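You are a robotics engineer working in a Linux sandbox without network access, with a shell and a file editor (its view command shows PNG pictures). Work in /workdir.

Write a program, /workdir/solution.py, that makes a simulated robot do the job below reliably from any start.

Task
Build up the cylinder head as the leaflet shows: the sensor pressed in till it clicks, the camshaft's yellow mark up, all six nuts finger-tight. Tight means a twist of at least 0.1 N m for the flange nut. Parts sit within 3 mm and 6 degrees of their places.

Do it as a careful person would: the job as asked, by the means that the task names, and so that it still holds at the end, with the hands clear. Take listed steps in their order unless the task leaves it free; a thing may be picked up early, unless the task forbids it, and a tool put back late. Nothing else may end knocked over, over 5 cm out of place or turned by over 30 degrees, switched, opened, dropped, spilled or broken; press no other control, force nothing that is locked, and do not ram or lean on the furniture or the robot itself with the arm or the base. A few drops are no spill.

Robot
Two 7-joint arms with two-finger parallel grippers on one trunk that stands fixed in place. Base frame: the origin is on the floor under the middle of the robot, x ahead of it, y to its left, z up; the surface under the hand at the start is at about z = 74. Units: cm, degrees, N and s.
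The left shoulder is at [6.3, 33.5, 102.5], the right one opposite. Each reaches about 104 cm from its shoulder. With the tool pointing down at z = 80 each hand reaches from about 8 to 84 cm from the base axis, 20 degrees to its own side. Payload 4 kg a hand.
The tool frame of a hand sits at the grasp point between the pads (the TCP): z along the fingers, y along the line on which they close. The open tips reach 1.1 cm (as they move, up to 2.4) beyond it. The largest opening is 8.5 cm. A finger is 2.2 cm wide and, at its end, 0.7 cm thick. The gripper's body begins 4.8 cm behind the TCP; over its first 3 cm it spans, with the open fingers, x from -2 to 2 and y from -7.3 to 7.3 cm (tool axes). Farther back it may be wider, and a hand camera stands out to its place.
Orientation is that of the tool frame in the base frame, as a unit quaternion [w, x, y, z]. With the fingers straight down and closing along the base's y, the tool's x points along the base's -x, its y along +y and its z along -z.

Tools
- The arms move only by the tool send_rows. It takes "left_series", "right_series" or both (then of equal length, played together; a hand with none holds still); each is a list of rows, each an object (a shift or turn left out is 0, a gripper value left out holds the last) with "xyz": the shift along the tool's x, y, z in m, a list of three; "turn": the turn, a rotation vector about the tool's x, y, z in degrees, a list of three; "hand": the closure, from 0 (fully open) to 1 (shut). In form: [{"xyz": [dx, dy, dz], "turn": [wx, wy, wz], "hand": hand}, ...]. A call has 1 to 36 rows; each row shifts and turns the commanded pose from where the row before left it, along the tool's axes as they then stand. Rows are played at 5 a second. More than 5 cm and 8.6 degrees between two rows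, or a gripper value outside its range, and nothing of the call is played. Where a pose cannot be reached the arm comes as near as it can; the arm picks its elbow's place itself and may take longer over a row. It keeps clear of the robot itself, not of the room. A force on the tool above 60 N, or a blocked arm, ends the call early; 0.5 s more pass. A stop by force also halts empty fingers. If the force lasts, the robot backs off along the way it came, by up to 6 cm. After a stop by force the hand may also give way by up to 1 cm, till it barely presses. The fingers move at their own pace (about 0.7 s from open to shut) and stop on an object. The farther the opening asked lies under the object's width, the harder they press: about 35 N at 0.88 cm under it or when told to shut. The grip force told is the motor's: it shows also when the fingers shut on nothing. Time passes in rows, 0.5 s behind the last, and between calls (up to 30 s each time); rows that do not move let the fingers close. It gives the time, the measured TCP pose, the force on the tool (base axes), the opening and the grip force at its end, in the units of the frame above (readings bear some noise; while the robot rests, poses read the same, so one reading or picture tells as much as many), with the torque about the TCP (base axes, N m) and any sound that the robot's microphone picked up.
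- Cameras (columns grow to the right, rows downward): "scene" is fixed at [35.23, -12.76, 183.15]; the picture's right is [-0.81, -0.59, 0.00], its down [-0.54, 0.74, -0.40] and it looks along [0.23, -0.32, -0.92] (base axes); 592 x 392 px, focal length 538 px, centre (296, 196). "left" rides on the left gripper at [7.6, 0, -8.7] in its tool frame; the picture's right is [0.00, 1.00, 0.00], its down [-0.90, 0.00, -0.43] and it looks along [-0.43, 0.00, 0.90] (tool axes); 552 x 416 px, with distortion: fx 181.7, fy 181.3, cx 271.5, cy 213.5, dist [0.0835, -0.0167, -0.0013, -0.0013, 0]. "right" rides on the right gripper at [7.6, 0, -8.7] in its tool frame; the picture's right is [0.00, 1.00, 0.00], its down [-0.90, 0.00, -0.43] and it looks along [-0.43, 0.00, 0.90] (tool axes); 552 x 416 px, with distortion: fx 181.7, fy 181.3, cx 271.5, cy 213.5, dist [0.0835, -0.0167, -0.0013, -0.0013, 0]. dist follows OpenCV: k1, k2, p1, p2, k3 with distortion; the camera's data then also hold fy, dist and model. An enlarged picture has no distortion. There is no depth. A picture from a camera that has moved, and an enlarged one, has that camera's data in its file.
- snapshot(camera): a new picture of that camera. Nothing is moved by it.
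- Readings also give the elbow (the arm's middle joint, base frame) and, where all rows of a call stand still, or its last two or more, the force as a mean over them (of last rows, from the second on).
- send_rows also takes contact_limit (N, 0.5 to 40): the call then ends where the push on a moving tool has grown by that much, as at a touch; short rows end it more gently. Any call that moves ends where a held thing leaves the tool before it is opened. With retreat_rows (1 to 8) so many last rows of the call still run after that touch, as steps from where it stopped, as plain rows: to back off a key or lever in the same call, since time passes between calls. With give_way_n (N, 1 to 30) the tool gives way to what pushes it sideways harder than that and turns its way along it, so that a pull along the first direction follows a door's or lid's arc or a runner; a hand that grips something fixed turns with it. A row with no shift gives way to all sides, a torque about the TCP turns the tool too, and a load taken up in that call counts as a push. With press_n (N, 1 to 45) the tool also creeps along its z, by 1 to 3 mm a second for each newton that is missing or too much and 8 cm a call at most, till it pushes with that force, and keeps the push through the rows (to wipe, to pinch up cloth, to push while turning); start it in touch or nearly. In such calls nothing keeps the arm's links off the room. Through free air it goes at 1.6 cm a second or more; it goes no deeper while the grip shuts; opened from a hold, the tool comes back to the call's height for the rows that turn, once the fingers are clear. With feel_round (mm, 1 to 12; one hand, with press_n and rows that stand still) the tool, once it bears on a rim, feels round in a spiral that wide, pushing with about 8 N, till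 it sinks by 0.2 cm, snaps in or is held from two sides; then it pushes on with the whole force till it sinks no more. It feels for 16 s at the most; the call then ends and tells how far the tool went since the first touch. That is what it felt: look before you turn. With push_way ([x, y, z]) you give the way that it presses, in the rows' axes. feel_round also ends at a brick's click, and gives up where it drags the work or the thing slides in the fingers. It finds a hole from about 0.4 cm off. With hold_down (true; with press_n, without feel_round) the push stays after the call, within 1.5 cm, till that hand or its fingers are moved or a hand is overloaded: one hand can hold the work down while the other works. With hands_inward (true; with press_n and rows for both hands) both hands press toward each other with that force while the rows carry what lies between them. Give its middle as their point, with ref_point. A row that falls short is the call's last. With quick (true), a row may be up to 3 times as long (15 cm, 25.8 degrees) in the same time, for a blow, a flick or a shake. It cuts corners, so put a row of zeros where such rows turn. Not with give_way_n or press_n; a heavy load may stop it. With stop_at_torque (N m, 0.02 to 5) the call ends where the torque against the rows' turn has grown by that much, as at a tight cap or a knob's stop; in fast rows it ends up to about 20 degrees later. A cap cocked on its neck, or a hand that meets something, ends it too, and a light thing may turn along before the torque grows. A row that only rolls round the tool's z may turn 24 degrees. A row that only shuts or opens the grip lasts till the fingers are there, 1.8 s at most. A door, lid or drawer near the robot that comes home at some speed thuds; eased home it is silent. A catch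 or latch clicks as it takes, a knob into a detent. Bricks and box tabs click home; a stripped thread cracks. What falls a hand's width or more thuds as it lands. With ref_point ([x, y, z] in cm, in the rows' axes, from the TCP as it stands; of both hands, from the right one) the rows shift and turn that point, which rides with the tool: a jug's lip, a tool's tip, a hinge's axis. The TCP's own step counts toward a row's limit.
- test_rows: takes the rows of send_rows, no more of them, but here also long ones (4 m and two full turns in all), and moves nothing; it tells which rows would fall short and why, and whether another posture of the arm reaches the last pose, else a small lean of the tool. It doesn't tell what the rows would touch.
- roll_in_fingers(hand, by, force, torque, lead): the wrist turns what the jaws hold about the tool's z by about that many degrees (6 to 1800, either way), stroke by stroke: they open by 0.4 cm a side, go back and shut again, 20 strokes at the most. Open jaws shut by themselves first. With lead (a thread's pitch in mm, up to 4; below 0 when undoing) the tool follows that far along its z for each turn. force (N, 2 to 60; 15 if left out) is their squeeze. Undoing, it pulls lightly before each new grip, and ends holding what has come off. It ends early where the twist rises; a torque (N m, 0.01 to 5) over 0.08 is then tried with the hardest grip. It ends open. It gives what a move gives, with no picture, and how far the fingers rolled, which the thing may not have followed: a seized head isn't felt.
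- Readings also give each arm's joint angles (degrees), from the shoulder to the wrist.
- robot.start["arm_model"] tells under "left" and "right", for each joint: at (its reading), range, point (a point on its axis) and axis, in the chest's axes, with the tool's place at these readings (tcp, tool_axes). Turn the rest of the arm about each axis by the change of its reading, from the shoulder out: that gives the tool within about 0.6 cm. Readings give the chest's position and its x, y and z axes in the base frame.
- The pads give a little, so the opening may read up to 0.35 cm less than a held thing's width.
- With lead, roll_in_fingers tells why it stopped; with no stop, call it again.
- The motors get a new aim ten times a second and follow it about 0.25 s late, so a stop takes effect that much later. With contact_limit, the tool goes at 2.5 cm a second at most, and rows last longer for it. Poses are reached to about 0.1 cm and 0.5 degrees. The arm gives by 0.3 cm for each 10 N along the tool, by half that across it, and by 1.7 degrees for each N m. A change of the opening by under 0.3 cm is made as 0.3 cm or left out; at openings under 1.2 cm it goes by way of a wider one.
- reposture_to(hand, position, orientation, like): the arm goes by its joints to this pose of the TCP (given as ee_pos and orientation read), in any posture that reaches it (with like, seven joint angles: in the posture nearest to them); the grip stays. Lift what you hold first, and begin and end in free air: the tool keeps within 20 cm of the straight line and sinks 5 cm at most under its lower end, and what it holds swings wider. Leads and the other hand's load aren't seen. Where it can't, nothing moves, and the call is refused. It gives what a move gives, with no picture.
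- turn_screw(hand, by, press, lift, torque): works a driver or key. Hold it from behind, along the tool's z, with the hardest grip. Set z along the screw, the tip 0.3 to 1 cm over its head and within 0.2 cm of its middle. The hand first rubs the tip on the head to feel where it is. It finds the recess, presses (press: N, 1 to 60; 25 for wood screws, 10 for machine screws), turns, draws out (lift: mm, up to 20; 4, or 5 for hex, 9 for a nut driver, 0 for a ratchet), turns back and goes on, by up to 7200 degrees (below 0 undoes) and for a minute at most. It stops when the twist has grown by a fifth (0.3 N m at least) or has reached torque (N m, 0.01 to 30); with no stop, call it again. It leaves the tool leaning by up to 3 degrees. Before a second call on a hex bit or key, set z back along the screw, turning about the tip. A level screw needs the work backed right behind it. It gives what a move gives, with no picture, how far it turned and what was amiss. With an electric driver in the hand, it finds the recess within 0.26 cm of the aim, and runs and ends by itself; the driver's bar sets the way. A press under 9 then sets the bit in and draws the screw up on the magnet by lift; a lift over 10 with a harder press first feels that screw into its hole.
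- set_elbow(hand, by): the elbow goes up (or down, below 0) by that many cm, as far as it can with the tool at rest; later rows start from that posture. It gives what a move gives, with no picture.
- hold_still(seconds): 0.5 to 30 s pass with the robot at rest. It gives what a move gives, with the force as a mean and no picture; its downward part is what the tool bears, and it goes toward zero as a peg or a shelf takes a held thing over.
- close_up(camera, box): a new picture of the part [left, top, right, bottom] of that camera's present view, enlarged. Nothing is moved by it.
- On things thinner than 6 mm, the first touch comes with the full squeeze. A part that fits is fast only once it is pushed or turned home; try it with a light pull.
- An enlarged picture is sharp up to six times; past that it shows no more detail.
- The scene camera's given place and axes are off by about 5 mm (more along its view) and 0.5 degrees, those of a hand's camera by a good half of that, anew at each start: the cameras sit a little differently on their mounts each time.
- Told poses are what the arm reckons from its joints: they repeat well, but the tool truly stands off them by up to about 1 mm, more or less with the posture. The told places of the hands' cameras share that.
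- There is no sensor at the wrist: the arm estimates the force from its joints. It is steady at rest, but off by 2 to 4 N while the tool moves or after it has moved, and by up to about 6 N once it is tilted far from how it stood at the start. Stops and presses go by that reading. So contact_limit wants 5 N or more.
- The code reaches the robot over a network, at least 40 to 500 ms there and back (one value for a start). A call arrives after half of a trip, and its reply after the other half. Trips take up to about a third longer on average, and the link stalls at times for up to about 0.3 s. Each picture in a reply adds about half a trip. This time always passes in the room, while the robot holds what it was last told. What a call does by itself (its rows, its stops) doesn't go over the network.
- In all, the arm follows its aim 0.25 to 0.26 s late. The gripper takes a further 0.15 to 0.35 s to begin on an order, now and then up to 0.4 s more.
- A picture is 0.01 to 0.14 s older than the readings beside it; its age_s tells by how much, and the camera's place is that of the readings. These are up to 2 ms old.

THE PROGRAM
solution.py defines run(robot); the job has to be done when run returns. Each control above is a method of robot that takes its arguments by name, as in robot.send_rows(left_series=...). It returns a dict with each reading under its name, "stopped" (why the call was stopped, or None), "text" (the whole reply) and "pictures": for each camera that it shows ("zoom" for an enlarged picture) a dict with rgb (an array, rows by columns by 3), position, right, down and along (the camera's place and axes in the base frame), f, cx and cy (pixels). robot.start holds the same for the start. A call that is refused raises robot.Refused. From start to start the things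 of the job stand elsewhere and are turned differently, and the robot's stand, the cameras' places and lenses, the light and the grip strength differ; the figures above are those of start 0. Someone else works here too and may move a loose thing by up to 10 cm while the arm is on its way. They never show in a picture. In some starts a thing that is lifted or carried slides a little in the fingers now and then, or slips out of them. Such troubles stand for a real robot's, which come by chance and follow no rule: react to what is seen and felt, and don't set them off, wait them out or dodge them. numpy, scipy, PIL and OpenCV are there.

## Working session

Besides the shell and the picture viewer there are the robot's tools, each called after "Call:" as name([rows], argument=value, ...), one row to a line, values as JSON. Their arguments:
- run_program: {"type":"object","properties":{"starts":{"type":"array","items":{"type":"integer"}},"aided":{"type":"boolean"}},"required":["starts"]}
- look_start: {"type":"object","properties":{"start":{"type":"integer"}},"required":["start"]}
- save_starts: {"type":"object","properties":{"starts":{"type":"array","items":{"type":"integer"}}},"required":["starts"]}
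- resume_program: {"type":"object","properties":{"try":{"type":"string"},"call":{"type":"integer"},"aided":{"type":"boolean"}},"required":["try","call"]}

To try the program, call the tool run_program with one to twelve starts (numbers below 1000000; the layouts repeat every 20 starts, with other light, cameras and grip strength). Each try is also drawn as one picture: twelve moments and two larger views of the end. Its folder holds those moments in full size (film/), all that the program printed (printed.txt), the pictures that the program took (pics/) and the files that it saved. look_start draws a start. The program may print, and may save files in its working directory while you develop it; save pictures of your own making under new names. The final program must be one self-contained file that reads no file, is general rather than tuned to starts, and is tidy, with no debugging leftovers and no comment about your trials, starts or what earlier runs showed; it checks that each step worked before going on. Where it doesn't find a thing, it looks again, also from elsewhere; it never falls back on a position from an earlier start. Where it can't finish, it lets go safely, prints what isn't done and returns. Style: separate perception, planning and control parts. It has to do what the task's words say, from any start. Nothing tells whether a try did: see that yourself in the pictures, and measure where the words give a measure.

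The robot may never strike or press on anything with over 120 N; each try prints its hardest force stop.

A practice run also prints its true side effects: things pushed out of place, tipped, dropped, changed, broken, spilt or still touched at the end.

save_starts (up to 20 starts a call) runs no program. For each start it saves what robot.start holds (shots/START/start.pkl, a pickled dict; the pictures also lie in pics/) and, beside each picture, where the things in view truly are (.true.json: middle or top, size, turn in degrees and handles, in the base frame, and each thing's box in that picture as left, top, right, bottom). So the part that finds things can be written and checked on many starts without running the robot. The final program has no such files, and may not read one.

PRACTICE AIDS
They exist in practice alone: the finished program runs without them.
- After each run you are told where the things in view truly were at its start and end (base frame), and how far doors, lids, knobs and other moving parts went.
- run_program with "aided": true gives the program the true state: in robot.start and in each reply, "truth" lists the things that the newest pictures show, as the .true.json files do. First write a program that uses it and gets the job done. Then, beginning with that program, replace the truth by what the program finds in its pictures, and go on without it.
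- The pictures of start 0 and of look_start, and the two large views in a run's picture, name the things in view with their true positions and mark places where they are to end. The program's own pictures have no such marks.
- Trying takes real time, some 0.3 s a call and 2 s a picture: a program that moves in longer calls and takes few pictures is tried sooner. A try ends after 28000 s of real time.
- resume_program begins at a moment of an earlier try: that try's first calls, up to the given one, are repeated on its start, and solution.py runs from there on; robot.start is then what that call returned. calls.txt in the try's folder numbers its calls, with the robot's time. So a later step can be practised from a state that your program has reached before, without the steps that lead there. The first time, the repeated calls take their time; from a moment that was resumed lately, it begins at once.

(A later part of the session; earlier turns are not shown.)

```bash
cd /workdir && cat src/25_scene.py src/27_checks.py
```

```text
# ======================================================================================
# Perception: the things on the bench
# ======================================================================================

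BENCH_HEIGHT = 74.0
LEAST_SUPPORT, FAIR_SUPPORT, GOOD_SUPPORT = 0.38, 0.49, 0.58
TIPPINGS = np.array([turn(Y, pitch) @ turn(X, roll) for pitch in range(-20, 21, 2) for roll in range(-20, 21, 2)])


def camera_pose(picture):
    axes = np.array([picture["right"], picture["down"], picture["along"]]).T
    return pose_of(Rotation.from_matrix(axes).as_matrix(), picture["position"])


def swivelled(kind, pose, yaws):
    """The pose, turned by each yaw about the upright through the thing's middle."""
    middle = shift(*carry(pose, kind.middle))
    return [middle @ turn(Z, yaw) @ inverse(middle) @ pose for yaw in yaws]


def distinct(matches, count, apart=(3, 40)):
    """The best matches whose poses differ by more than that distance or angle."""
    kept = []
    for match in sorted(matches, key=lambda match: -match[0]):
        if len(kept) < count and all(np.any(np.array(gap_between(match[1], other[1])) > apart) for other in kept):
            kept.append(match)
    return kept


def bench_points(view, level):
    """The points of the bench's top that the view shows bare."""
    return view.at_height(view.bare[view.rays(view.bare)[:, 2] < -0.2], level)


def inside(outline, point):
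    """How far the point lies inside a convex outline on the bench."""
    return cv2.pointPolygonTest(outline, (float(point[0]), float(point[1])), True)


def find_large(view, kind, spots, yaws, fits_in):
    """Finds a large thing that stands near one of the spots, turned by one of yaws(spot)."""
    gains = gains_over(view, np.where(view.blocked, UNKNOWN, BENCH))
    matches = [match_colours(view, gains, kind.body, [moved(turn(Z, yaw), spot) for yaw in yaws(spot)], 9)[0]
               for spot in spots]
    things = [Thing(kind, np.eye(4), 0.0)]
    for _, pose in distinct([match for match in matches if fits_in(match[1])], 6, (4, 15)):
        for _ in range(2):
            _, pose = match_colours(view, gains, kind.body, swivelled(kind, pose, range(-8, 9, 2)), 3, 80)[0]
        fit = fit_edges(view, kind.body, pose, pose, (0.7, 0.7, 0.4, 0.1, 0.1, 2))
        things.append(Thing(kind, fit.pose, fit.support))
    return max(things, key=lambda thing: thing.support)


def find_head(view):
    """The head, which stands on the bench and faces the robot; None where it is not seen."""
    points = bench_points(view, BENCH_HEIGHT)
    points = points[np.hypot(*points[:, :2].T) < 125]
    if len(points) < 100:
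        return None
    bench = cv2.convexHull(np.float32(points[:, :2]))
    spots = [np.array([x, y, BENCH_HEIGHT]) for x in range(0, 106, 13) for y in range(-91, 92, 13)
             if inside(bench, (x, y)) > 0 and np.hypot(x, y) < 105]
    head = find_large(view, HEAD, spots, lambda spot: heading(spot) - 90 + np.arange(-72, 73, 12),
                      lambda pose: inside(bench, pose[:3, 3]) > 5)
    return head if head.support > 0.5 else None


def find_leaflet(view, head):
    """The leaflet, which stands behind the head and faces it; None where it is not seen."""
    spots = carry(head.pose, [(x, y, 0) for x in range(-26, 27, 13) for y in (22, 35)])
    leaflet = find_large(view, LEAFLET, spots, lambda spot: heading(head.pose[:3, 0]) + np.arange(-30, 31, 10),
                         lambda pose: True)
    return leaflet if leaflet.support > 0.5 else None


def is_tipped(pose):
    return np.abs(pose[2, :3]).max() < np.cos(np.radians(1.5))


def stands_out(view, gains, thing):
    """Whether the thing's silhouette differs from the background; of a standing adjuster, its top."""
    body = thing.body
    if thing.kind is ADJUSTER and thing.pose[2, 2] > 0.9:
        body = body.only([-2, -1])
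    region = view.mask(body)
    judged = region & gains.any(0)
    return judged.sum() > 0.35 * region.sum() and np.mean(gains[UNKNOWN, judged] > 1) > 0.6


def rule_out(thing, other):
    """Whether the two cannot both be there."""
    if thing.kind is other.kind and thing.kind not in SMALL_KINDS:
        return True
    apart = np.linalg.norm(thing.middle - other.middle)
    return apart < 1.0 or (apart < thing.kind.radius + other.kind.radius and (
        thing.body.contains(other.skin, -0.25).any() or other.body.contains(thing.skin, -0.25).any()))


def marked_roll(view, pose):
    """The camshaft's pose, rolled so that its mark falls where the view shows yellow and its cams on edges."""
    red, green, blue = cv2.split(np.float32(view.rgb) + 6)
    yellow = np.float32((green > 2.1 * blue) & (green > 0.65 * red))
    yellow = cv2.GaussianBlur(yellow, (0, 0), 0.3 * view.scale(pose[:3, 3]))
    mark = CAMSHAFT.body.only(CAMSHAFT.body.materials == BRASS)
    rolled = [pose @ turn(X, roll) for roll in sorted(range(-180, 180, 4), key=abs)]
    matches = distinct([(yellow[view.mask(mark.at(pose))].sum(), pose) for pose in rolled], 2, (3, 50))
    fits = [fit_edges(view, CAMSHAFT.body, pose, pose, (0.1, 0.1, 0.1, 5, 0.3, 0.3), coarse=False)
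            for score, pose in matches if score >= 0.5 * matches[0][0]]
    return max(fits, key=lambda fit: fit.support).pose


class Scene:
    """What is known of the bench: the fixtures, the loose parts and those that are fitted."""

    def __init__(self, head):
        self.head, self.fixtures = head, [head]
        self.loose, self.fitted, self.clutter = [], [], []
        self.flat = Relief(head.pose @ shift(-80, -40), 0.1, np.full((900, 1650), self.level, np.float32))
        self.bare = Relief(self.flat.frame, 1.0, np.zeros((90, 165), np.uint8))
        self.bench = np.float32(carry(head.pose, lifted(rectangle(both(20), both(10)), 0, 2))[:, :2])
        self.lay_ground()

    @property
    def level(self):
        return self.head.pose[2, 3]

    def lay_ground(self):
        """Maps the tops of all that stays in place. Beyond the bench's sides and back it puts walls."""
        ground = self.flat.raised_by(*(thing.body for thing in self.fixtures))
        self.footing = ground.widened(-0.2)
        corners = np.int32(ground.cells(lifted(self.bench, self.level, 2)))
        free = cv2.fillConvexPoly(np.zeros(ground.heights.shape, np.uint8), corners, 1)
        free[:int(ground.cells(carry(self.head.pose, -7 * Y))[1]), corners[:, 0].min():corners[:, 0].max()] = 1
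        self.ground = ground.raised_by(*self.clutter)
        np.maximum(self.ground.heights, self.level + 14, out=self.ground.heights, where=free == 0)

    def things(self, but=None):
        return [thing for thing in (*self.fixtures, *self.fitted, *self.loose) if thing is not but]

    def screen(self, but=None):
        return join(*(thing.body for thing in self.things(but)))

    def one(self, kind):
        return next((thing for thing in self.things() if thing.kind is kind), None)

    def lacks(self, seats):
        """The kinds of which fewer loose parts are known than there are empty seats for them."""
        needed = Counter(seat.kind for seat in seats if not seat.thing)
        return set(needed - Counter(thing.kind for thing in self.loose if thing.support > FAIR_SUPPORT))

    def candidates(self, kind):
        """The loose parts of that kind; but only those in the head, if there are any, as they are in the way."""
        loose = [thing for thing in self.loose if thing.kind is kind]
        return [thing for thing in loose if thing.middle[2] > self.level + DECK and kind is not CAMSHAFT] or loose

    def inland(self, points):
        """How far each point lies inside the bench's known outline."""
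        sides = unit(np.roll(self.bench, -1, 0) - self.bench)[:, ::-1] * [-1, 1]
        return (points[..., :2] @ sides.T - np.sum(sides * self.bench, 1)).min(-1)

    def note_bench(self, view, doubt=0):
        """Adds what the view shows bare to what is known of the bench's top, but for a rim of doubt."""
        seen, cells = 0 * self.bare.heights, np.int32(np.round(self.bare.cells(bench_points(view, self.level))))
        cells = cells[np.all((cells >= 0) & (cells < seen.shape[::-1]), 1)]
        seen[cells[:, 1], cells[:, 0]] = 1
        self.bare.heights |= cv2.erode(cv2.morphologyEx(seen, cv2.MORPH_CLOSE, disc(2)), disc(doubt))
        for whole in blobs(cv2.morphologyEx(self.bare.heights, cv2.MORPH_CLOSE, disc(2)), 100)[:1]:
            self.bench = cv2.convexHull(np.float32(np.vstack([self.bare.points(whole)[:, :2], self.bench])))[:, 0]

    def gains(self, view, known):
        """The colour gains over the flat tops of the bench and of these things."""
        rows, columns = np.mgrid[2:view.size[1]:4, 2:view.size[0]:4]
        inland = cv2.resize(self.inland(view.at_height(np.dstack([columns, rows]), self.level)), tuple(view.size))
        on_bench = np.uint8(inland > 3)
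        if len(view.bare):
            cv2.fillConvexPoly(on_bench, cv2.convexHull(np.int32(view.bare)), 1)
        background = np.uint8(np.where(on_bench & (inland > -1), BENCH, UNKNOWN))
        bodies = join(*(thing.body for thing in known))
        view.paint(background, bodies)
        view.paint(background, bodies.only(~np.isin(bodies.materials, (WOOD, PLATE))), value=UNKNOWN)
        plain = np.uint8(np.isin(background, (BENCH, WOOD, PLATE)) & ~view.blocked)
        background[cv2.erode(plain, disc(1 + 0.08 * view.scale_at_height(self.level))) == 0] = UNKNOWN
        return gains_over(view, background)

    def resting_poses(self, view, kind, pose):
        """The poses near that one, seen at the same place, in which the thing may rest."""
        def along_ray(pose, rise):
            middle = carry(pose, kind.middle)
            return moved(pose, view.at_height(view.project(middle), middle[2] + rise) - middle)

        def dropped(pose, tippings):
            for _ in range(3):
                middle = shift(*carry(pose, kind.middle))
                tipped = middle @ tippings @ inverse(middle) @ pose
                gaps = self.footing.clearance(tipped, kind.skin)
                best = np.argmax(gaps - 0.3 * np.sqrt(1 - np.minimum(tippings[:, 2, 2], 1)))
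                if abs(gaps[best]) < 0.1:
                    under = self.ground.widened(0.3).clearance([middle], [0 * Z])[0]
                    overhangs = under > 0.4 + np.ptp(carry(pose, kind.skin)[:, 2]) / 2
                    return [] if overhangs and len(tippings) == 1 else [along_ray(tipped[best], -gaps[best])]
                pose = along_ray(pose, -gaps[best])
            return []

        lowest = carry(pose, kind.skin)[:, 2].min()
        on_bench = along_ray(pose, self.level - lowest)
        if kind in WOODEN_KINDS:
            return [on_bench]
        poses = [resting for start in (on_bench, along_ray(on_bench, PLATE_TOP), pose)
                 for tippings in (np.eye(4)[None], TIPPINGS)[kind is CAMSHAFT:] for resting in dropped(start, tippings)]
        return [pose for _, pose in distinct([(-index, pose) for index, pose in enumerate(poses)], 3, (0.3, 3))]

    def settle(self, view, kind, pose, leeway, screen, coarse=True):
        """Fits the thing to the view's edges; a tipped thing is free to tip further."""
        frame = moved(turn(Z, heading(pose[:3, 0])), carry(pose, kind.middle))
        tipping = (0.15, 3, 3) if is_tipped(pose) else (0.01, 0.02, 0.02)
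        swivel = 15 if kind is NUT and coarse else leeway * 30 / kind.radius
        if kind is CAMSHAFT:
            rough = fit_edges(view, kind.body, pose, frame, (2 * leeway, leeway, 0.15, 0.01, 1, 1), screen, coarse)
            pose, tipping, coarse = marked_roll(view, rough.pose), (0.15, 5, 1), False
            frame = moved(frame, carry(pose, kind.middle) - frame[:3, 3])
        fit = fit_edges(view, kind.body, pose, frame, (leeway, leeway, *tipping, swivel), screen, coarse)
        return Thing(kind, fit.pose, fit.support, fit.samples, unit(frame[:3, 3] - view.eye))

    def recognise(self, view, gains, kinds, patch):
        """The thing of one of these kinds that best explains a patch of the picture, or None."""
        screen = join(*(thing.body for thing in self.fixtures))
        ray = unit(view.rays(patch[len(patch) // 2]))
        enter, leave = screen.crossings([view.eye], [ray])
        level = max([self.level, *(view.eye[2] + ray[2] * enter[leave > enter])]) if kinds[0].radius < 4 else self.level
        spot = view.at_height(patch.mean(0), level + 0.8) - 0.8 * Z
        size = np.linalg.norm(patch - patch.mean(0), axis=1).max() / view.scale(spot)
        matches = []
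        for kind in [kind for kind in kinds if kind.radius < 4 * size]:
            reach = abs(size - kind.radius) + 0.15 * kind.radius + 0.5
            for rest, like in kind.rests:
                poses = [kind.laid(rest, yaw, spot) for yaw in range(0, 360 // like, 15 if kind.radius < 5 else 6)]
                found = match_colours(view, gains, kind.body, poses, reach, 22 + 2 * kind.radius)
                matches += [(*match, kind) for match in distinct(found, 2)]
        matches.sort(key=lambda match: -match[0])
        rivals = []
        for score, pose, kind in matches[:6]:
            if score < max(0.6 * matches[0][0], 0.25 * kind.radius ** 2):
                continue
            _, pose = match_colours(view, gains, kind.body, swivelled(kind, pose, range(-6, 7, 3)), 0.5, 70)[0]
            for resting in self.resting_poses(view, kind, pose):
                thing = self.settle(view, kind, resting, 0.12 + 0.015 * kind.radius, screen)
                if thing.support > LEAST_SUPPORT and stands_out(view, gains, thing):
                    oddness = 0.03 * is_tipped(resting) + 0.2 * (resting[2, 2] < -0.5)
                    rivals.append((thing, 0.7 * score / matches[0][0] - oddness))
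        most = max([20, *(thing.evidence for thing, _ in rivals)])
        return max(rivals, key=lambda rival: rival[1] + 0.5 * rival[0].evidence / most, default=[None])[0]

    def shows(self, view, thing):
        """Whether the view shows enough of the thing to judge by."""
        points = thing.skin[np.linspace(0, len(thing.kind.skin) - 1, 60, dtype=int)]
        points = points[view.holds(view.project(points))]
        column, row = np.int32(view.project(points)).T
        points = points[~view.blocked[row, column]]
        if len(points) < {CAMSHAFT: 58, **dict.fromkeys(WOODEN_KINDS, 40)}.get(thing.kind, 52):
            return False
        enter, leave = self.head.body.crossings(points, unit(view.eye - points), 0.1)
        return np.sum(~np.any(leave > np.maximum(enter, 0), 1)) > 35

    def observe(self, view, kinds, afresh=None):
        """Brings the beliefs about things of these kinds in line with the view."""
        beliefs, doubted = self.fixtures if kinds is WOODEN_KINDS else self.loose, []
        for thing in [thing for thing in beliefs if thing.kind in kinds and self.shows(view, thing)]:
            again = self.settle(view, thing.kind, thing.pose, 0.1, self.screen(but=thing), False)
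            if again.support < max(GOOD_SUPPORT, thing.support - 0.1) or thing is afresh:
                beliefs.remove(thing)
                doubted.append(thing)
            thing.support, thing.samples = again.support, again.samples
            if again.support > GOOD_SUPPORT:
                thing.pose, thing.sight = again.pose, again.sight
        gains = self.gains(view, self.things() if kinds is SMALL_KINDS else self.fixtures)
        scale = view.scale_at_height(self.level)
        odd = np.uint8(gains[WOOD if kinds is WOODEN_KINDS else UNKNOWN] > 1.2)
        odd = cv2.morphologyEx(odd, cv2.MORPH_CLOSE, disc(1))
        regions = [view.mask(thing.body) & gains.any(0) for thing in doubted]
        doubted = [thing for thing, region in zip(doubted, regions)
                   if thing.support > GOOD_SUPPORT or odd[region].sum() >= 0.15 * region.sum()]
        while True:
            wanted = [kind for kind in kinds if kind in SMALL_KINDS or not self.one(kind)]
            solid = cv2.morphologyEx(odd, cv2.MORPH_OPEN, disc(0.3 * scale))
            patches = wanted and blobs(solid, 0.5 * (scale * min(kind.radius for kind in wanted) ** 0.7) ** 2)
            if not patches:
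                break
            thing = self.recognise(view, gains, wanted, patches[0])
            covered = thing and view.mask(thing.body, 0.2 * scale)
            if thing and np.any(solid[covered]) and self.shows(view, thing):
                rivals = [thing, *(other for other in beliefs + doubted if rule_out(thing, other))]
                beliefs[:], doubted = ([other for other in some if other not in rivals] for some in (beliefs, doubted))
                beliefs.append(max(rivals, key=lambda rival: rival.evidence))
                gains[:, covered], odd[covered] = 0, 0
            else:
                odd[patches[0][:, 1], patches[0][:, 0]] = 0
        beliefs += doubted

    def unexplained(self, view, thickness):
        """The patches of the view, at least so thick, that nothing known explains, as points on the bench."""
        odd = np.uint8(self.gains(view, self.things())[UNKNOWN] > 1.2)
        odd = cv2.morphologyEx(odd, cv2.MORPH_OPEN, disc(thickness / 2 * view.scale_at_height(self.level)))
        return [view.at_height(patch, self.level) for patch in blobs(odd, 12)]

    def note_clutter(self, view):
        """Takes every bulky thing that is not known for a tall obstacle."""
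        for patch in self.unexplained(view, 4.5):
            corners = cv2.boxPoints(cv2.minAreaRect(np.float32(patch[:, :2])))
            self.clutter.append(prism("dark", corners, self.level, self.level + 24))

    def relief(self):
        """The tops of everything, in coarse cells."""
        return self.ground.raised_by(*(thing.body for thing in (*self.fitted, *self.loose))).coarser(4)

    def relief_around(self, kind, pose):
        """In fine cells, the tops that fingers have to mind at a part in that pose."""
        middle = carry(pose, kind.middle)
        others = [thing.body for thing in (*self.fitted, *self.loose) if thing.kind is not kind
                  or (kind is not CAMSHAFT and np.linalg.norm(thing.middle - middle) > 0.8)]
        return self.ground.around(middle, 13 + kind.radius).raised_by(*others).hollowed(kind.body.at(pose))


# ======================================================================================
# Perception: the head from close by, and the parts in the hand and in their seats
# ======================================================================================

def head_near(view, scene, point, leeway, screen=None):
    """The head's pose as the view shows it near that point."""
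    frame = pose_of(scene.head.pose[:3, :3], point)
    screens = [thing.body for thing in (*scene.fitted, *scene.loose)] + ([screen] if screen else [])
    return fit_edges(view, HEAD.body, scene.head.pose, frame, (leeway, leeway, 0.03, 0.02, 0.02, 2 * leeway),
                     join(*screens) if screens else None, leeway > 0.1)


def view_error(view, scene, point, screen=None):
    """How far off its place the view shows the head near that point."""
    fit = head_near(view, scene, point, 0.1, screen)
    if fit.support < 0.7:
        fit = max(fit, head_near(view, scene, point, 0.2, screen), key=lambda fit: fit.support)
    return (carry(fit.pose @ inverse(scene.head.pose), point) - point) * (fit.support > FAIR_SUPPORT)


def lying_pose(view, scene, thing):
    """Fits a loose part anew, from close by. It gives None where it is no longer there.

    A part that seems to have moved may only rest a step higher or lower than the last view suggested.
    """
    screen, spread, found = scene.screen(but=thing), (0.12, 0.12, 0.005, 0.05, 0.05, 4 / thing.kind.radius), []
    for rise in (0, 0.85, -0.85):
        guess = Thing(thing.kind, moved(thing.pose, np.multiply(thing.sight, rise / thing.sight[2])))
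        fit = fit_edges(view, thing.kind.body, guess.pose, shift(*guess.middle), spread, screen)
        if fit.samples < 30 and not rise:
            return thing.pose
        off = np.linalg.norm(carry(fit.pose, thing.kind.middle) - guess.middle)
        if fit.support > LEAST_SUPPORT and scene.footing.clearance([fit.pose], thing.kind.skin)[0] > -0.4 - (not rise):
            found.append((fit.support - off - 0.15 * bool(rise), fit.pose))
            if off < 0.3 and fit.support > FAIR_SUPPORT:
                break
    return max(found, key=lambda option: option[0], default=(0, None))[1]


def held_pose(view, tool, load):
    """Fits the part between the pads, and tells whether it has slid along them or swivelled on them."""
    contact = tool @ shift(z=1.6) @ turn(Y, angle_about(Y, Z, -tool[2, :3]))
    swivel, roll = 8 / max(1.0, load.kind.radius / 3), 5 if load.kind is CAMSHAFT else 0.7
    steady, free = (fit_edges(view, load.kind.body, tool @ load.pose, contact, spread) for spread in (
        (0.06, 0.04, 0.02, 0.7, 0.15 * load.kind.radius, 0.7), (0.25, 0.04, 0.4, roll, swivel, roll)))
    fit = free if free.support > steady.support + 0.1 else steady
    held = Thing(load.kind, inverse(tool) @ fit.pose, fit.support)
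    return held, fit is free or np.linalg.norm(held.middle - load.middle) > 0.16 + 0.06 * load.kind.radius


def seated_pose(view, scene, thing):
    """Fits a part that has been put into its seat: first as if it sat well, then more freely."""
    kind, screen = thing.kind, scene.screen(but=thing)
    body = kind.body.outlined_above(0.05) if kind is CAP else kind.body     # no seam shows between it and its tower
    pose = marked_roll(view, thing.pose) if kind is CAMSHAFT else thing.pose
    swing = 2 / kind.radius
    tight = np.array([0.04, 0.04, 0.15, 2 if kind is CAMSHAFT else swing, swing, 8 if kind is NUT else swing])
    well, loosely = (fit_edges(view, body, pose, pose @ shift(*kind.middle), spread, screen)
                     for spread in (tight, np.maximum(tight, [0.4, 0.4, 0.6, *[8 * swing] * 3])))
    fit = loosely if loosely.support > well.support + 0.12 else well
    return Thing(kind, fit.pose, fit.support)


def fallen_in(view, scene, kind):
    """The part of that kind that best explains those edges in the head which nothing known explains."""
    spots = carry(scene.head.pose, np.mgrid[-12:12.1:0.25, -5.5:5.6:0.25, 7:8].reshape(3, -1).T)
    centre, known = view.at_height(view.size / 2, spots[0, 2]), scene.screen()
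    scale, tops = view.scale(centre), scene.ground.raised_by(*(thing.body for thing in scene.fitted)).widened(-0.15)
    view, matches, things = view.without(known, scale), [], []
    for (rest, like), pitch in product(kind.rests, (0, -25, 25)):
        across = (Y, X)[np.ptp(carry(rest, kind.skin), axis=0)[:2].argmax()]
        for yaw in range(0, 360 // like, 12):
            pose = kind.laid(turn(across, pitch) @ rest, yaw, centre)
            body = kind.body.at(pose)
            outline = body.outline[visible_outline(view, body, ())]
            points, _, normals = outline_in(view, outline[::1 + len(outline) // 70])
            poses = raised(np.tile(pose, (len(spots), 1, 1)), spots - centre)
            poses[:, 2, 3] -= tops.clearance(poses, kind.skin[::2])
            pixels = view.project(points + poses[:, None, :3, 3] - pose[:3, 3])
            near = 1 / (1 + (view.edge_distance(pixels[..., 0], pixels[..., 1], normals) / scale / 0.1) ** 2)
            merits = (np.mean(near * view.holds(pixels), 1) - 0.2) * len(outline) ** 0.5
            matches.append((merits.max(), poses[merits.argmax()]))
    for _, pose in distinct(matches, 10, (0.6, 20)):
        for size in (1.0, 0.5):
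            frame = shift(*carry(pose, kind.middle))
            fit = fit_edges(view, kind.body, pose, frame, size * np.array([0.15, 0.15, 0.3, 10, 10, 6]), known)
            pose, sight = fit.pose, unit(frame[:3, 3] - view.eye)
        gap = np.clip(tops.clearance([pose], kind.skin)[0], -0.25, 0.25)
        things.append(Thing(kind, moved(pose, -gap * sight / sight[2]), fit.support, fit.samples, sight))
    return max(things, key=lambda thing: thing.evidence)
```

```bash
cd /workdir && cat src/33_holds.py
```

```text
# ======================================================================================
# Planning: holds, and the transfers that bring a part to its seat
# ======================================================================================

HOVER = 4.0                 # from how high the tool comes straight down
MOST_LEAN, MOST_TILT = 62, 40
GOOD_GAP, LEAST_GAP = 0.2, -0.08    # between the fingers and what lies under them
REGRASP_COST, EASY_COST, MOST_COST = 2.0, 4.0, 12.0
DEPTHS = np.array([0.34, 0.48, 0.65, 0.9, 1.2, 1.6, 2.0, 2.5])
LEANS = np.union1d(np.arange(0, 360, 15), np.add.outer(range(0, 360, 90), (7.5, 82.5)))
FLIPS = (UPRIGHT, turn(Z, 180))
HAND = join(PALM, WRIST)
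HAND_SKINS = {0.8: HAND.skin(2.0), 0.1: HAND.skin(0.9)}     # for a wide and for a narrow margin round it
GRIPPER_SKIN = join(HAND, fingers(0), fingers(4), fingers(FULL_OPENING)).skin(2.0)
cost_of = itemgetter(0)


@dataclass(eq=False)
class Seat:
    """A place for a part. It may be let go as much as `drop` above it."""
    kind: Kind
    pose: np.ndarray
    drop: float = 0.0
    entry: float = 0.0      # how far above the seat the part first meets what guides it
    thing: Thing = None     # the part that sits in it
    fast: bool = False      # whether that part has been pressed or screwed home


@dataclass
class Holds:
    """The ways to hold a kind of part: the tool's poses in its frame, the widths and the costs."""
    tools: np.ndarray
    widths: np.ndarray
    costs: np.ndarray


@dataclass
class Transfer:
    side: str
    thing: Thing
    seat: Seat
    pick: np.ndarray        # the tool's pose where it takes the part
    goal: np.ndarray        # the part's pose where it is let go
    width: float
    cost: float


@dataclass
class Shove:
    side: str
    thing: Thing
    start: np.ndarray       # the tool's pose beside the part
    push: np.ndarray


@lru_cache
def finger_rooms(opening, wider):
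    """Ever more room for the fingers on their way from an opening to a wider one.

    Each step is (points that cover a part of them, the margin beside these, the cost of no more room).
    """
    bodies = [fingers(each) for each in np.minimum(np.linspace(opening, opening + wider, 2 + int(wider)), FULL_OPENING)]
    is_tip = np.arange(12) % 6 < 2
    tips, links = join(*(body.only(is_tip) for body in bodies)), join(bodies[0].only(~is_tip), bodies[-1].only(~is_tip))
    corners, tips, links = np.unique(tips.points, axis=0), tips.skin(0.6), links.skin(1.1)
    return ((corners, 0.1, np.inf), (tips, 0.1, np.inf), (links, 0.3, 4.0), (links, 0.6, 2.5), (tips, 0.3, 0.8),
            (tips, 0.7, 0.25), (np.vstack([corners, links[::2]]), 1.2, 0.0))


def pinch_holds(kind, pinch, lean):
    """The holds on one pair of faces at one lean, as (tool pose in the part's frame, width, cost)."""
    frame = pinch.frame @ turn(Y, lean)
    grid = np.meshgrid(*(np.linspace(-half, half, 1 + int(half / 0.04)) for half in pinch.half))
    face = np.c_[grid[0].ravel(), np.zeros(grid[0].size), grid[1].ravel()]
    solid = [kind.body.contains(carry(pinch.frame, face + side * Y), 0.02) for side in both(pinch.width / 2 - 0.1)]
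    face = carry(turn(Y, -lean), face[solid[0] & solid[1]])[:, ::2]
    skin, middle = carry(inverse(frame), kind.skin), carry(inverse(frame), kind.middle)[::2]
    proud = skin[np.abs(skin[:, 1]) > pinch.width / 2 + 0.05]
    downs = np.array([-(rest @ turn(Z, spin) @ frame)[2, :3]
                      for rest, _ in kind.rests for spin in (0, 180)[:kind.turns]])
    downs = downs[(downs[:, 2] > 0.45) & (np.abs(downs[:, 1]) < 0.01)]
    sparse, tip = skin[::1 + len(skin) // 80], fingertip(pinch.width)
    for slide in np.arange(-2.0, 2.1, 0.5):
        beside = np.abs(face[:, 0] - slide) < PAD_HALF_WIDTH - 0.05
        if beside.sum() < 3:
            continue
        deepest = proud[np.abs(proud[:, 0] - slide) < PAD_HALF_WIDTH + 0.1, 2].min(initial=np.inf) - 0.1
        to_bench = (skin @ downs.T).max(0) - 0.09 - slide * downs[:, 0] - PAD_HALF_WIDTH * np.abs(downs[:, 0])
        for depth in np.union1d(face[beside, 1].min() + DEPTHS, (to_bench / downs[:, 2]).round(2)):
            touch = face[beside & (face[:, 1] < depth - 0.05) & (face[:, 1] > depth - PAD_LENGTH)]
            if depth > deepest or len(touch) < 3:
                continue
            inset = np.minimum(PAD_HALF_WIDTH - np.abs(touch[:, 0] - slide), depth - touch[:, 1]).max()
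            spread, lever = np.sqrt(12 * touch.var(0).sum()), np.linalg.norm(touch.mean(0) - middle)
            tool = shift(slide, 0, depth - tip)
            if inset < 0.3 or spread < 0.25 or HAND.contains(carry(inverse(tool), sparse), 0.6).any():
                continue
            yield (frame @ tool, round(pinch.width, 1),
                   0.5 / spread + 0.3 / inset + 0.04 * kind.radius * lever + 0.1 * abs(slide) + 0.1 * pinch.width)


def shaft_holds(width=1.9):
    """The holds on the camshaft. The pads only just fit between two cams, which then keep it from swivelling."""
    for x, depth, lean, spin in product(both(5.25), (0.8, 1.2), (-2.5, 0, 2.5), np.arange(0, 360, 3.75)):
        tool = shift(x) @ turn(X, spin) @ turn(Y, lean) @ shift(z=depth - fingertip(width))
        yield tool, width, 0.3 * abs(x - CAMSHAFT.middle[0]) + 0.8 / depth + 0.6 * abs(lean)


@lru_cache
def holds_on(kind):
    """All holds on a kind of part, in pairs: the second of each has the camera on the other side."""
    pinched = (hold for pinch in kind.pinches for lean in LEANS[LEANS < pinch.sweep]
               for hold in pinch_holds(kind, pinch, lean))
    found = shaft_holds() if kind is CAMSHAFT else pinched
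    pairs = [(tool @ flip, width, cost) for tool, width, cost in found for flip in FLIPS]
    return Holds(*map(np.array, zip(*pairs)))


def way_in(tools):
    """The direction from which the fingers slide over a part: from above, as far as the pads allow."""
    across = tools[..., :3, 1]
    return unit(Z - across * across[..., 2:])


def cramping(relief, tools, rooms, drop):
    """For each tool pose the cost of the fingers' tight room, and how far it must be raised."""
    costs, rises = np.full(len(tools), np.inf), np.zeros(len(tools))
    tilted, backed = np.abs(tools[:, 2, 1]) > 0.05, raised(tools, 2 * way_in(tools))
    alive, gaps = np.arange(len(tools)), np.full(len(tools), GOOD_GAP)
    for skin, margin, cost in rooms:
        tops, aside = relief.widened(margin), tilted[alive]
        gaps = np.minimum(gaps, tops.clearance(tools[alive], skin))
        gaps[aside] = np.minimum(gaps[aside], tops.clearance(backed[alive[aside]], skin))
        alive, gaps = alive[gaps + drop > LEAST_GAP], gaps[gaps + drop > LEAST_GAP]
        rise = np.minimum(GOOD_GAP - gaps, drop)
        total = cost + rise + 2 * (GOOD_GAP - gaps - rise) + 30 * np.maximum(0.05 - gaps - rise, 0)
        better = total < costs[alive]
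        costs[alive[better]], rises[alive[better]] = total[better], rise[better]
    return costs, rises


class Planner:
    """Chooses how to take a part and where to put it, for the scene as it is now."""

    def __init__(self, scene, reaches, failures):
        self.scene, self.reaches, self.failures = scene, reaches, failures
        self.relief = scene.relief()
        self.accesses = {}

    def rate(self, tools, widths, place, mass=0.0, margin=0.8):
        """For each arm the costs of tool poses at a place, and the poses, raised as far as they must be."""
        lean = np.degrees(np.arccos(np.clip(-tools[..., 2, 2], -1, 1)))
        tilt = np.degrees(np.arcsin(np.minimum(np.abs(tools[..., 2, 1]), 1)))
        costs = 0.6 * (lean / 45) ** 2 + 0.3 * (tilt / 15) ** 2
        fine = (lean < MOST_LEAN) & (tilt < MOST_TILT)
        strains = np.full((len(self.reaches), *fine.shape), np.inf)
        for strain, reach in zip(strains, self.reaches.values()):
            strain[fine] = np.max([reach.laden(mass).strain(raised(tools[fine], rise * Z)) for rise in (0, 1.5)], 0)
        fine = np.isfinite(strains).any(0)
        drop = getattr(place, "drop", 0.0)
        fine[fine] = self.relief.widened(margin).clearance(tools[fine], HAND_SKINS[margin]) > 0.5 - drop
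        near, rises = self.scene.relief_around(place.kind, place.pose), np.zeros(fine.shape)
        for width in np.unique(widths):
            some = fine & (widths == width)
            alike = np.c_[tools[some][:, :3, 2:].reshape(-1, 6), np.abs(tools[some][:, :3, 1])].round(3)
            _, first, index = np.unique(alike, axis=0, return_index=True, return_inverse=True)
            cramp, rise = cramping(near, tools[some][first], finger_rooms(width, place.kind.play), drop)
            costs[some], rises[some] = costs[some] + cramp[index.ravel()], rise[index.ravel()]
        for failed in self.failures:
            costs += 1.5 * ((np.linalg.norm(tools[..., :3, 3] - failed[:3, 3], axis=-1) < 0.8)
                            & (np.einsum("...ij,ij->...", tools[..., :3, :3], failed[:3, :3]) > 2.85))
        return dict(zip(self.reaches, np.where(fine, costs, np.inf) + strains)), raised(tools, rises[..., None] * Z)

    def ways_at(self, place, holds):
        """For each arm and each hold on a part in a place: the least cost, with the tool's pose."""
        turns = 24 if place.kind is NUT and getattr(place, "entry", 0) else place.kind.turns
        likes = np.array([place.pose @ turn(Z, angle) for angle in np.arange(0, 360, 360 / turns)])
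        costs, tools = self.rate(likes[:, None] @ holds.tools, holds.widths, place, place.kind.mass)
        best = {side: (cost.argmin(0), np.arange(len(holds.costs))) for side, cost in costs.items()}
        return {side: (costs[side][index], tools[index]) for side, index in best.items()}

    def access(self, place):
        """What each hold (columns) costs each arm (rows) at a place."""
        if place not in self.accesses:
            ways = self.ways_at(place, holds_on(place.kind))
            self.accesses[place] = np.float32([costs for costs, _ in ways.values()])
        return self.accesses[place]

    def taking_cost(self, thing):
        return (holds_on(thing.kind).costs + self.access(thing)).min()

    def transfer_costs(self, thing, seat, usual):
        """What it costs each arm to bring the thing into the seat with each hold; `usual` is the arm at hand."""
        return (holds_on(thing.kind).costs + self.access(thing) + self.access(seat)
                + [[0.4 * (side != usual)] for side in self.reaches] + 8 * max(GOOD_SUPPORT - thing.support, 0))

    def transfer(self, thing, seat, usual, cost):
        """The cheapest way to bring the thing into the seat with one hold."""
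        holds = holds_on(thing.kind)
        arm, hold = divmod(self.transfer_costs(thing, seat, usual).argmin(), len(holds.costs))
        side = list(self.reaches)[arm]
        pick, put = (self.ways_at(place, holds)[side][1][hold] for place in (thing, seat))
        return Transfer(side, thing, seat, pick, put @ inverse(pick) @ thing.pose, holds.widths[hold], cost)

    def free_spots(self, kind, count=6):
        """Flat and roomy places, near the head and the robot, where a part may be set down."""
        heights = self.relief.heights
        points = self.relief.points(np.indices(heights.shape)[::-1].reshape(2, -1).T).reshape(*heights.shape, 3)
        points[..., 2] = heights
        flat = cv2.morphologyEx(heights, cv2.MORPH_GRADIENT, disc(1)) < 0.05
        flat &= (heights < self.scene.level + 1) & (self.scene.inland(points) > 1)
        room = cv2.distanceTransform(np.uint8(flat), cv2.DIST_L2, 5) * self.relief.cell - kind.radius
        far = np.min([np.linalg.norm((points - reach.shoulder)[..., :2], axis=-1)
                      for reach in self.reaches.values()], 0)
        merit = (np.minimum(room, 4) - 0.2 * np.maximum(far - 62, 0)
                 - 0.05 * np.linalg.norm(points - self.scene.head.middle, axis=-1))
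        merit[room < 0.6] = -np.inf
        for _ in range(count):
            best = np.unravel_index(merit.argmax(), merit.shape)
            if np.isfinite(merit[best]):
                yield points[best]
                merit[np.linalg.norm(points - points[best], axis=-1) < 10] = -np.inf

    def stops(self, kind, rests):
        """Places where a part may be set down, to be taken anew."""
        if kind is CAMSHAFT:
            saddles = [Seat(kind, self.scene.head.pose @ shift(z=CAM_AXIS) @ turn(X, roll), entry=4.5)
                       for roll in (-30, -22.5, -15, -7.5, 7.5, 15, 22.5, 30)]
            return saddles + [Seat(kind, rest.pose @ shift(z=REST_AXIS) @ turn(Z, yaw) @ turn(X, roll), entry=2.0)
                              for rest in self.scene.fixtures if rest.kind is REST
                              for yaw in (0, 180) for roll in range(0, 360, 15)]
        drop = {NUT: 1.5, CAP: 0.6, FOLLOWER: 0.6}.get(kind, 0.0)
        return [Seat(kind, kind.laid(rest, yaw, spot), drop) for spot in self.free_spots(kind)
                for rest, like in rests for yaw in range(0, 360 // like, 30)]

    def onward_costs(self, seats, stops):
        """For each stop, the cost of all the transfers that lead from there to a seat."""
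        putting, taking = (np.array([self.access(place) for place in places])
                           for places in ((*seats, *stops), [Thing(stop.kind, stop.pose) for stop in stops]))
        onward = np.float32([0] * len(seats) + [np.inf] * len(stops))
        for _ in range(8):
            rest_of_way = np.float32(holds_on(seats[0].kind).costs) + (putting + onward[:, None, None]).min(0)
            onward[len(seats):] = REGRASP_COST + (taking + rest_of_way).min((1, 2))
        return onward[len(seats):]

    def next_transfer(self, things, seats, usual):
        """The transfer that best begins to bring one of the things into one of the seats, or None."""
        def cheapest(places, onward_costs):
            return min(((self.transfer_costs(thing, place, usual).min() + onward, thing, place) for thing in things
                        for place, onward in zip(places, onward_costs)), key=cost_of, default=(np.inf,))

        kind, best = seats[0].kind, cheapest(seats, np.zeros(len(seats)))
        for rests, good_enough in ((kind.rests[:1], 5.5), (kind.rests, 9.0)):
            if best[0] > good_enough and any(np.isfinite(self.taking_cost(thing)) for thing in things):
                stops = self.stops(kind, rests)
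                best = min(best, cheapest(stops, self.onward_costs(seats, stops)), key=cost_of)
        return self.transfer(*best[1:], usual, best[0]) if np.isfinite(best[0]) else None

    def shove(self, thing):
        """How to push a part that cannot be taken to where it can; None if there is no way."""
        kind, offsets, axes = thing.kind, thing.skin - thing.middle, pose_of(self.scene.head.pose[:3, :3])
        near, options = self.scene.relief_around(kind, thing.pose), [(np.inf, None)]
        tools = np.array([axes @ turn(Z, bearing) @ turn(Y, 180 - lean) @ turn(Z, roll) @ shift(z=-fingertip(0))
                          for lean in (0, 6, 12, 20, 30, 45) for bearing in np.arange(0, 360, 22.5 if lean else 360)
                          for roll in np.arange(0, 360, 22.5)])
        tips = finger_rooms(0.0, 0.0)[1][0] @ tools[:, :3, :3].transpose(0, 2, 1) + tools[:, None, :3, 3]
        lifts = offsets[:, 2].min() + 0.3 - tips[..., 2].min(1)
        low = tips[..., 2] + lifts[:, None] < offsets[:, 2].max() + 0.2
        for way, length in product(carry(axes, lifted(polygon(16, 1.0), 0, 2)), (2.5, 5.0, 9.0, 13.0)):
            steps, across = np.outer(np.linspace(0, 1, 2 + int(length)), length * way), np.cross(Z, way)
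            landing = Thing(kind, moved(thing.pose, steps[-1]))
            gaps = near.widened(-0.2).clearance(raised(np.array([thing.pose] * len(steps)), steps), kind.skin)
            if gaps[1:].min() < -0.15 or self.scene.inland(landing.middle) < 3:
                continue
            landing.pose = moved(landing.pose, -gaps[-1] * Z)
            for margin, aside in product(HAND_SKINS, (0, -0.9, 0.9)):
                cost = self.taking_cost(landing) + 0.2 * length + 2 * abs(aside) + 1 / margin
                if cost < min(options, key=cost_of)[0]:
                    behind = (np.where(low, tips @ way, -np.inf).max(1) + 0.4
                              - (offsets @ way)[np.abs(offsets @ across - aside) < 1.8].min())
                    starts = raised(tools, thing.middle + aside * across + np.outer(lifts, Z) - np.outer(behind, way))
                    along = np.array([raised(starts, step) for step in (*steps[::2], steps[-1] + 0.4 * way)])
                    for side, costs in self.rate(along, 0.0, thing, margin=margin)[0].items():
                        start = starts[costs.max(0).argmin()]
                        options.append((cost + costs.max(0).min(), Shove(side, thing, start, (length + 0.4) * way)))
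        return min(options, key=cost_of)[1]

    def haul(self, shaft, width=2.4):
        """How to swing the camshaft, held by one end, over the bench to where it can be lifted; or None."""
        near, options = self.scene.relief_around(CAMSHAFT, shaft.pose), [(np.inf, None)]
        angles = np.outer((5, 8, 12, 18, 26), (1, -1)).flat
        for (held, other_end), angle in product(((-10.5, 11.0), (10.5, -13.6)), angles):
            pivot = shift(*carry(shaft.pose, other_end * X))
            motions = np.array([pivot @ turn(Z, part * angle) @ inverse(pivot) for part in np.linspace(0, 1, 5)])
            landing = Thing(CAMSHAFT, motions[-1] @ shaft.pose)
            if (near.clearance(motions[1:] @ shaft.pose, CAMSHAFT.skin).min() < -0.45
                    or self.scene.inland(carry(landing.pose, 1.3 * held * X)) < 1):
                continue
            journal = shaft.pose @ shift(held)
            tools = np.array([journal @ turn(X, spin) @ turn(Y, lean) @ shift(z=0.7 - fingertip(width)) @ flip
                              for spin in np.arange(0, 360, 7.5) for lean in (-10, 0, 10) for flip in FLIPS])
            for side, costs in self.rate(motions[:, None] @ tools, width, shaft)[0].items():
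                cost = costs.max(0).min() + self.taking_cost(landing) + 0.05 * abs(angle)
                pick = tools[costs.max(0).argmin()]
                options.append((cost, Transfer(side, shaft, None, pick, landing.pose, width, cost)))
        return min(options, key=cost_of)[1]

    def way_to_free(self, things):
        """How to slide one of the things, which is hard to take, to a better place; or None."""
        ways = ((self.haul if thing.kind is CAMSHAFT else self.shove)(thing)
                for thing in things if thing.support > LEAST_SUPPORT and self.taking_cost(thing) > EASY_COST)
        return next(filter(None, ways), None)

    def resting_place(self, side, load, width, seats):
        """The best seat, or else the best stop, for a part that is held as it is: (seat, goal), or None."""
        held, best = Holds(inverse(load.pose)[None], np.array([round(width, 1)]), np.zeros(1)), (np.inf, None)
        for handicap, rests in ((0, None), (3, load.kind.rests[:1]), (6, load.kind.rests)):
            if best[0] > handicap:
                for place in self.stops(load.kind, rests) if rests else seats:
                    (cost,), (tool,) = self.ways_at(place, held)[side]
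                    best = min(best, (cost + handicap, (place, tool @ load.pose)), key=cost_of)
        return best[1]

    def upright_tool(self, thing, depth, width, yaws):
        """The arm and the tool's pose that best bring the fingertips, straight from above, so far up the thing."""
        point, tip, options = carry(thing.pose, depth * Z), fingertip(width), []
        for side, reach in self.reaches.items():
            tools = np.array([reach.leaned_in(pointing_down(point + (tip + HOVER) * Z, yaw)) for yaw in yaws])
            tools[:, :3, 3] = point - tip * tools[:, :3, 2]
            costs = self.rate(tools, width, thing)[0][side] + angle_between(tools[:, :3, 2], -Z)
            options.append((costs.min(), side, tools[costs.argmin()]))
        cost, side, tool = min(options, key=cost_of)
        return (side, tool) if np.isfinite(cost) else None

    def widest_opening(self, transfer):
        """How far the fingers may stand open as they come down on the part."""
        kind = transfer.thing.kind
        near = self.scene.relief_around(kind, transfer.thing.pose)
        for play in (kind.play + 1.3, kind.play + 0.6):
            if cramping(near, transfer.pick[None], finger_rooms(transfer.width, play), 0)[0][0] < 1.5:
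                return min(transfer.width + play, FULL_OPENING)
        return transfer.width + kind.play
```

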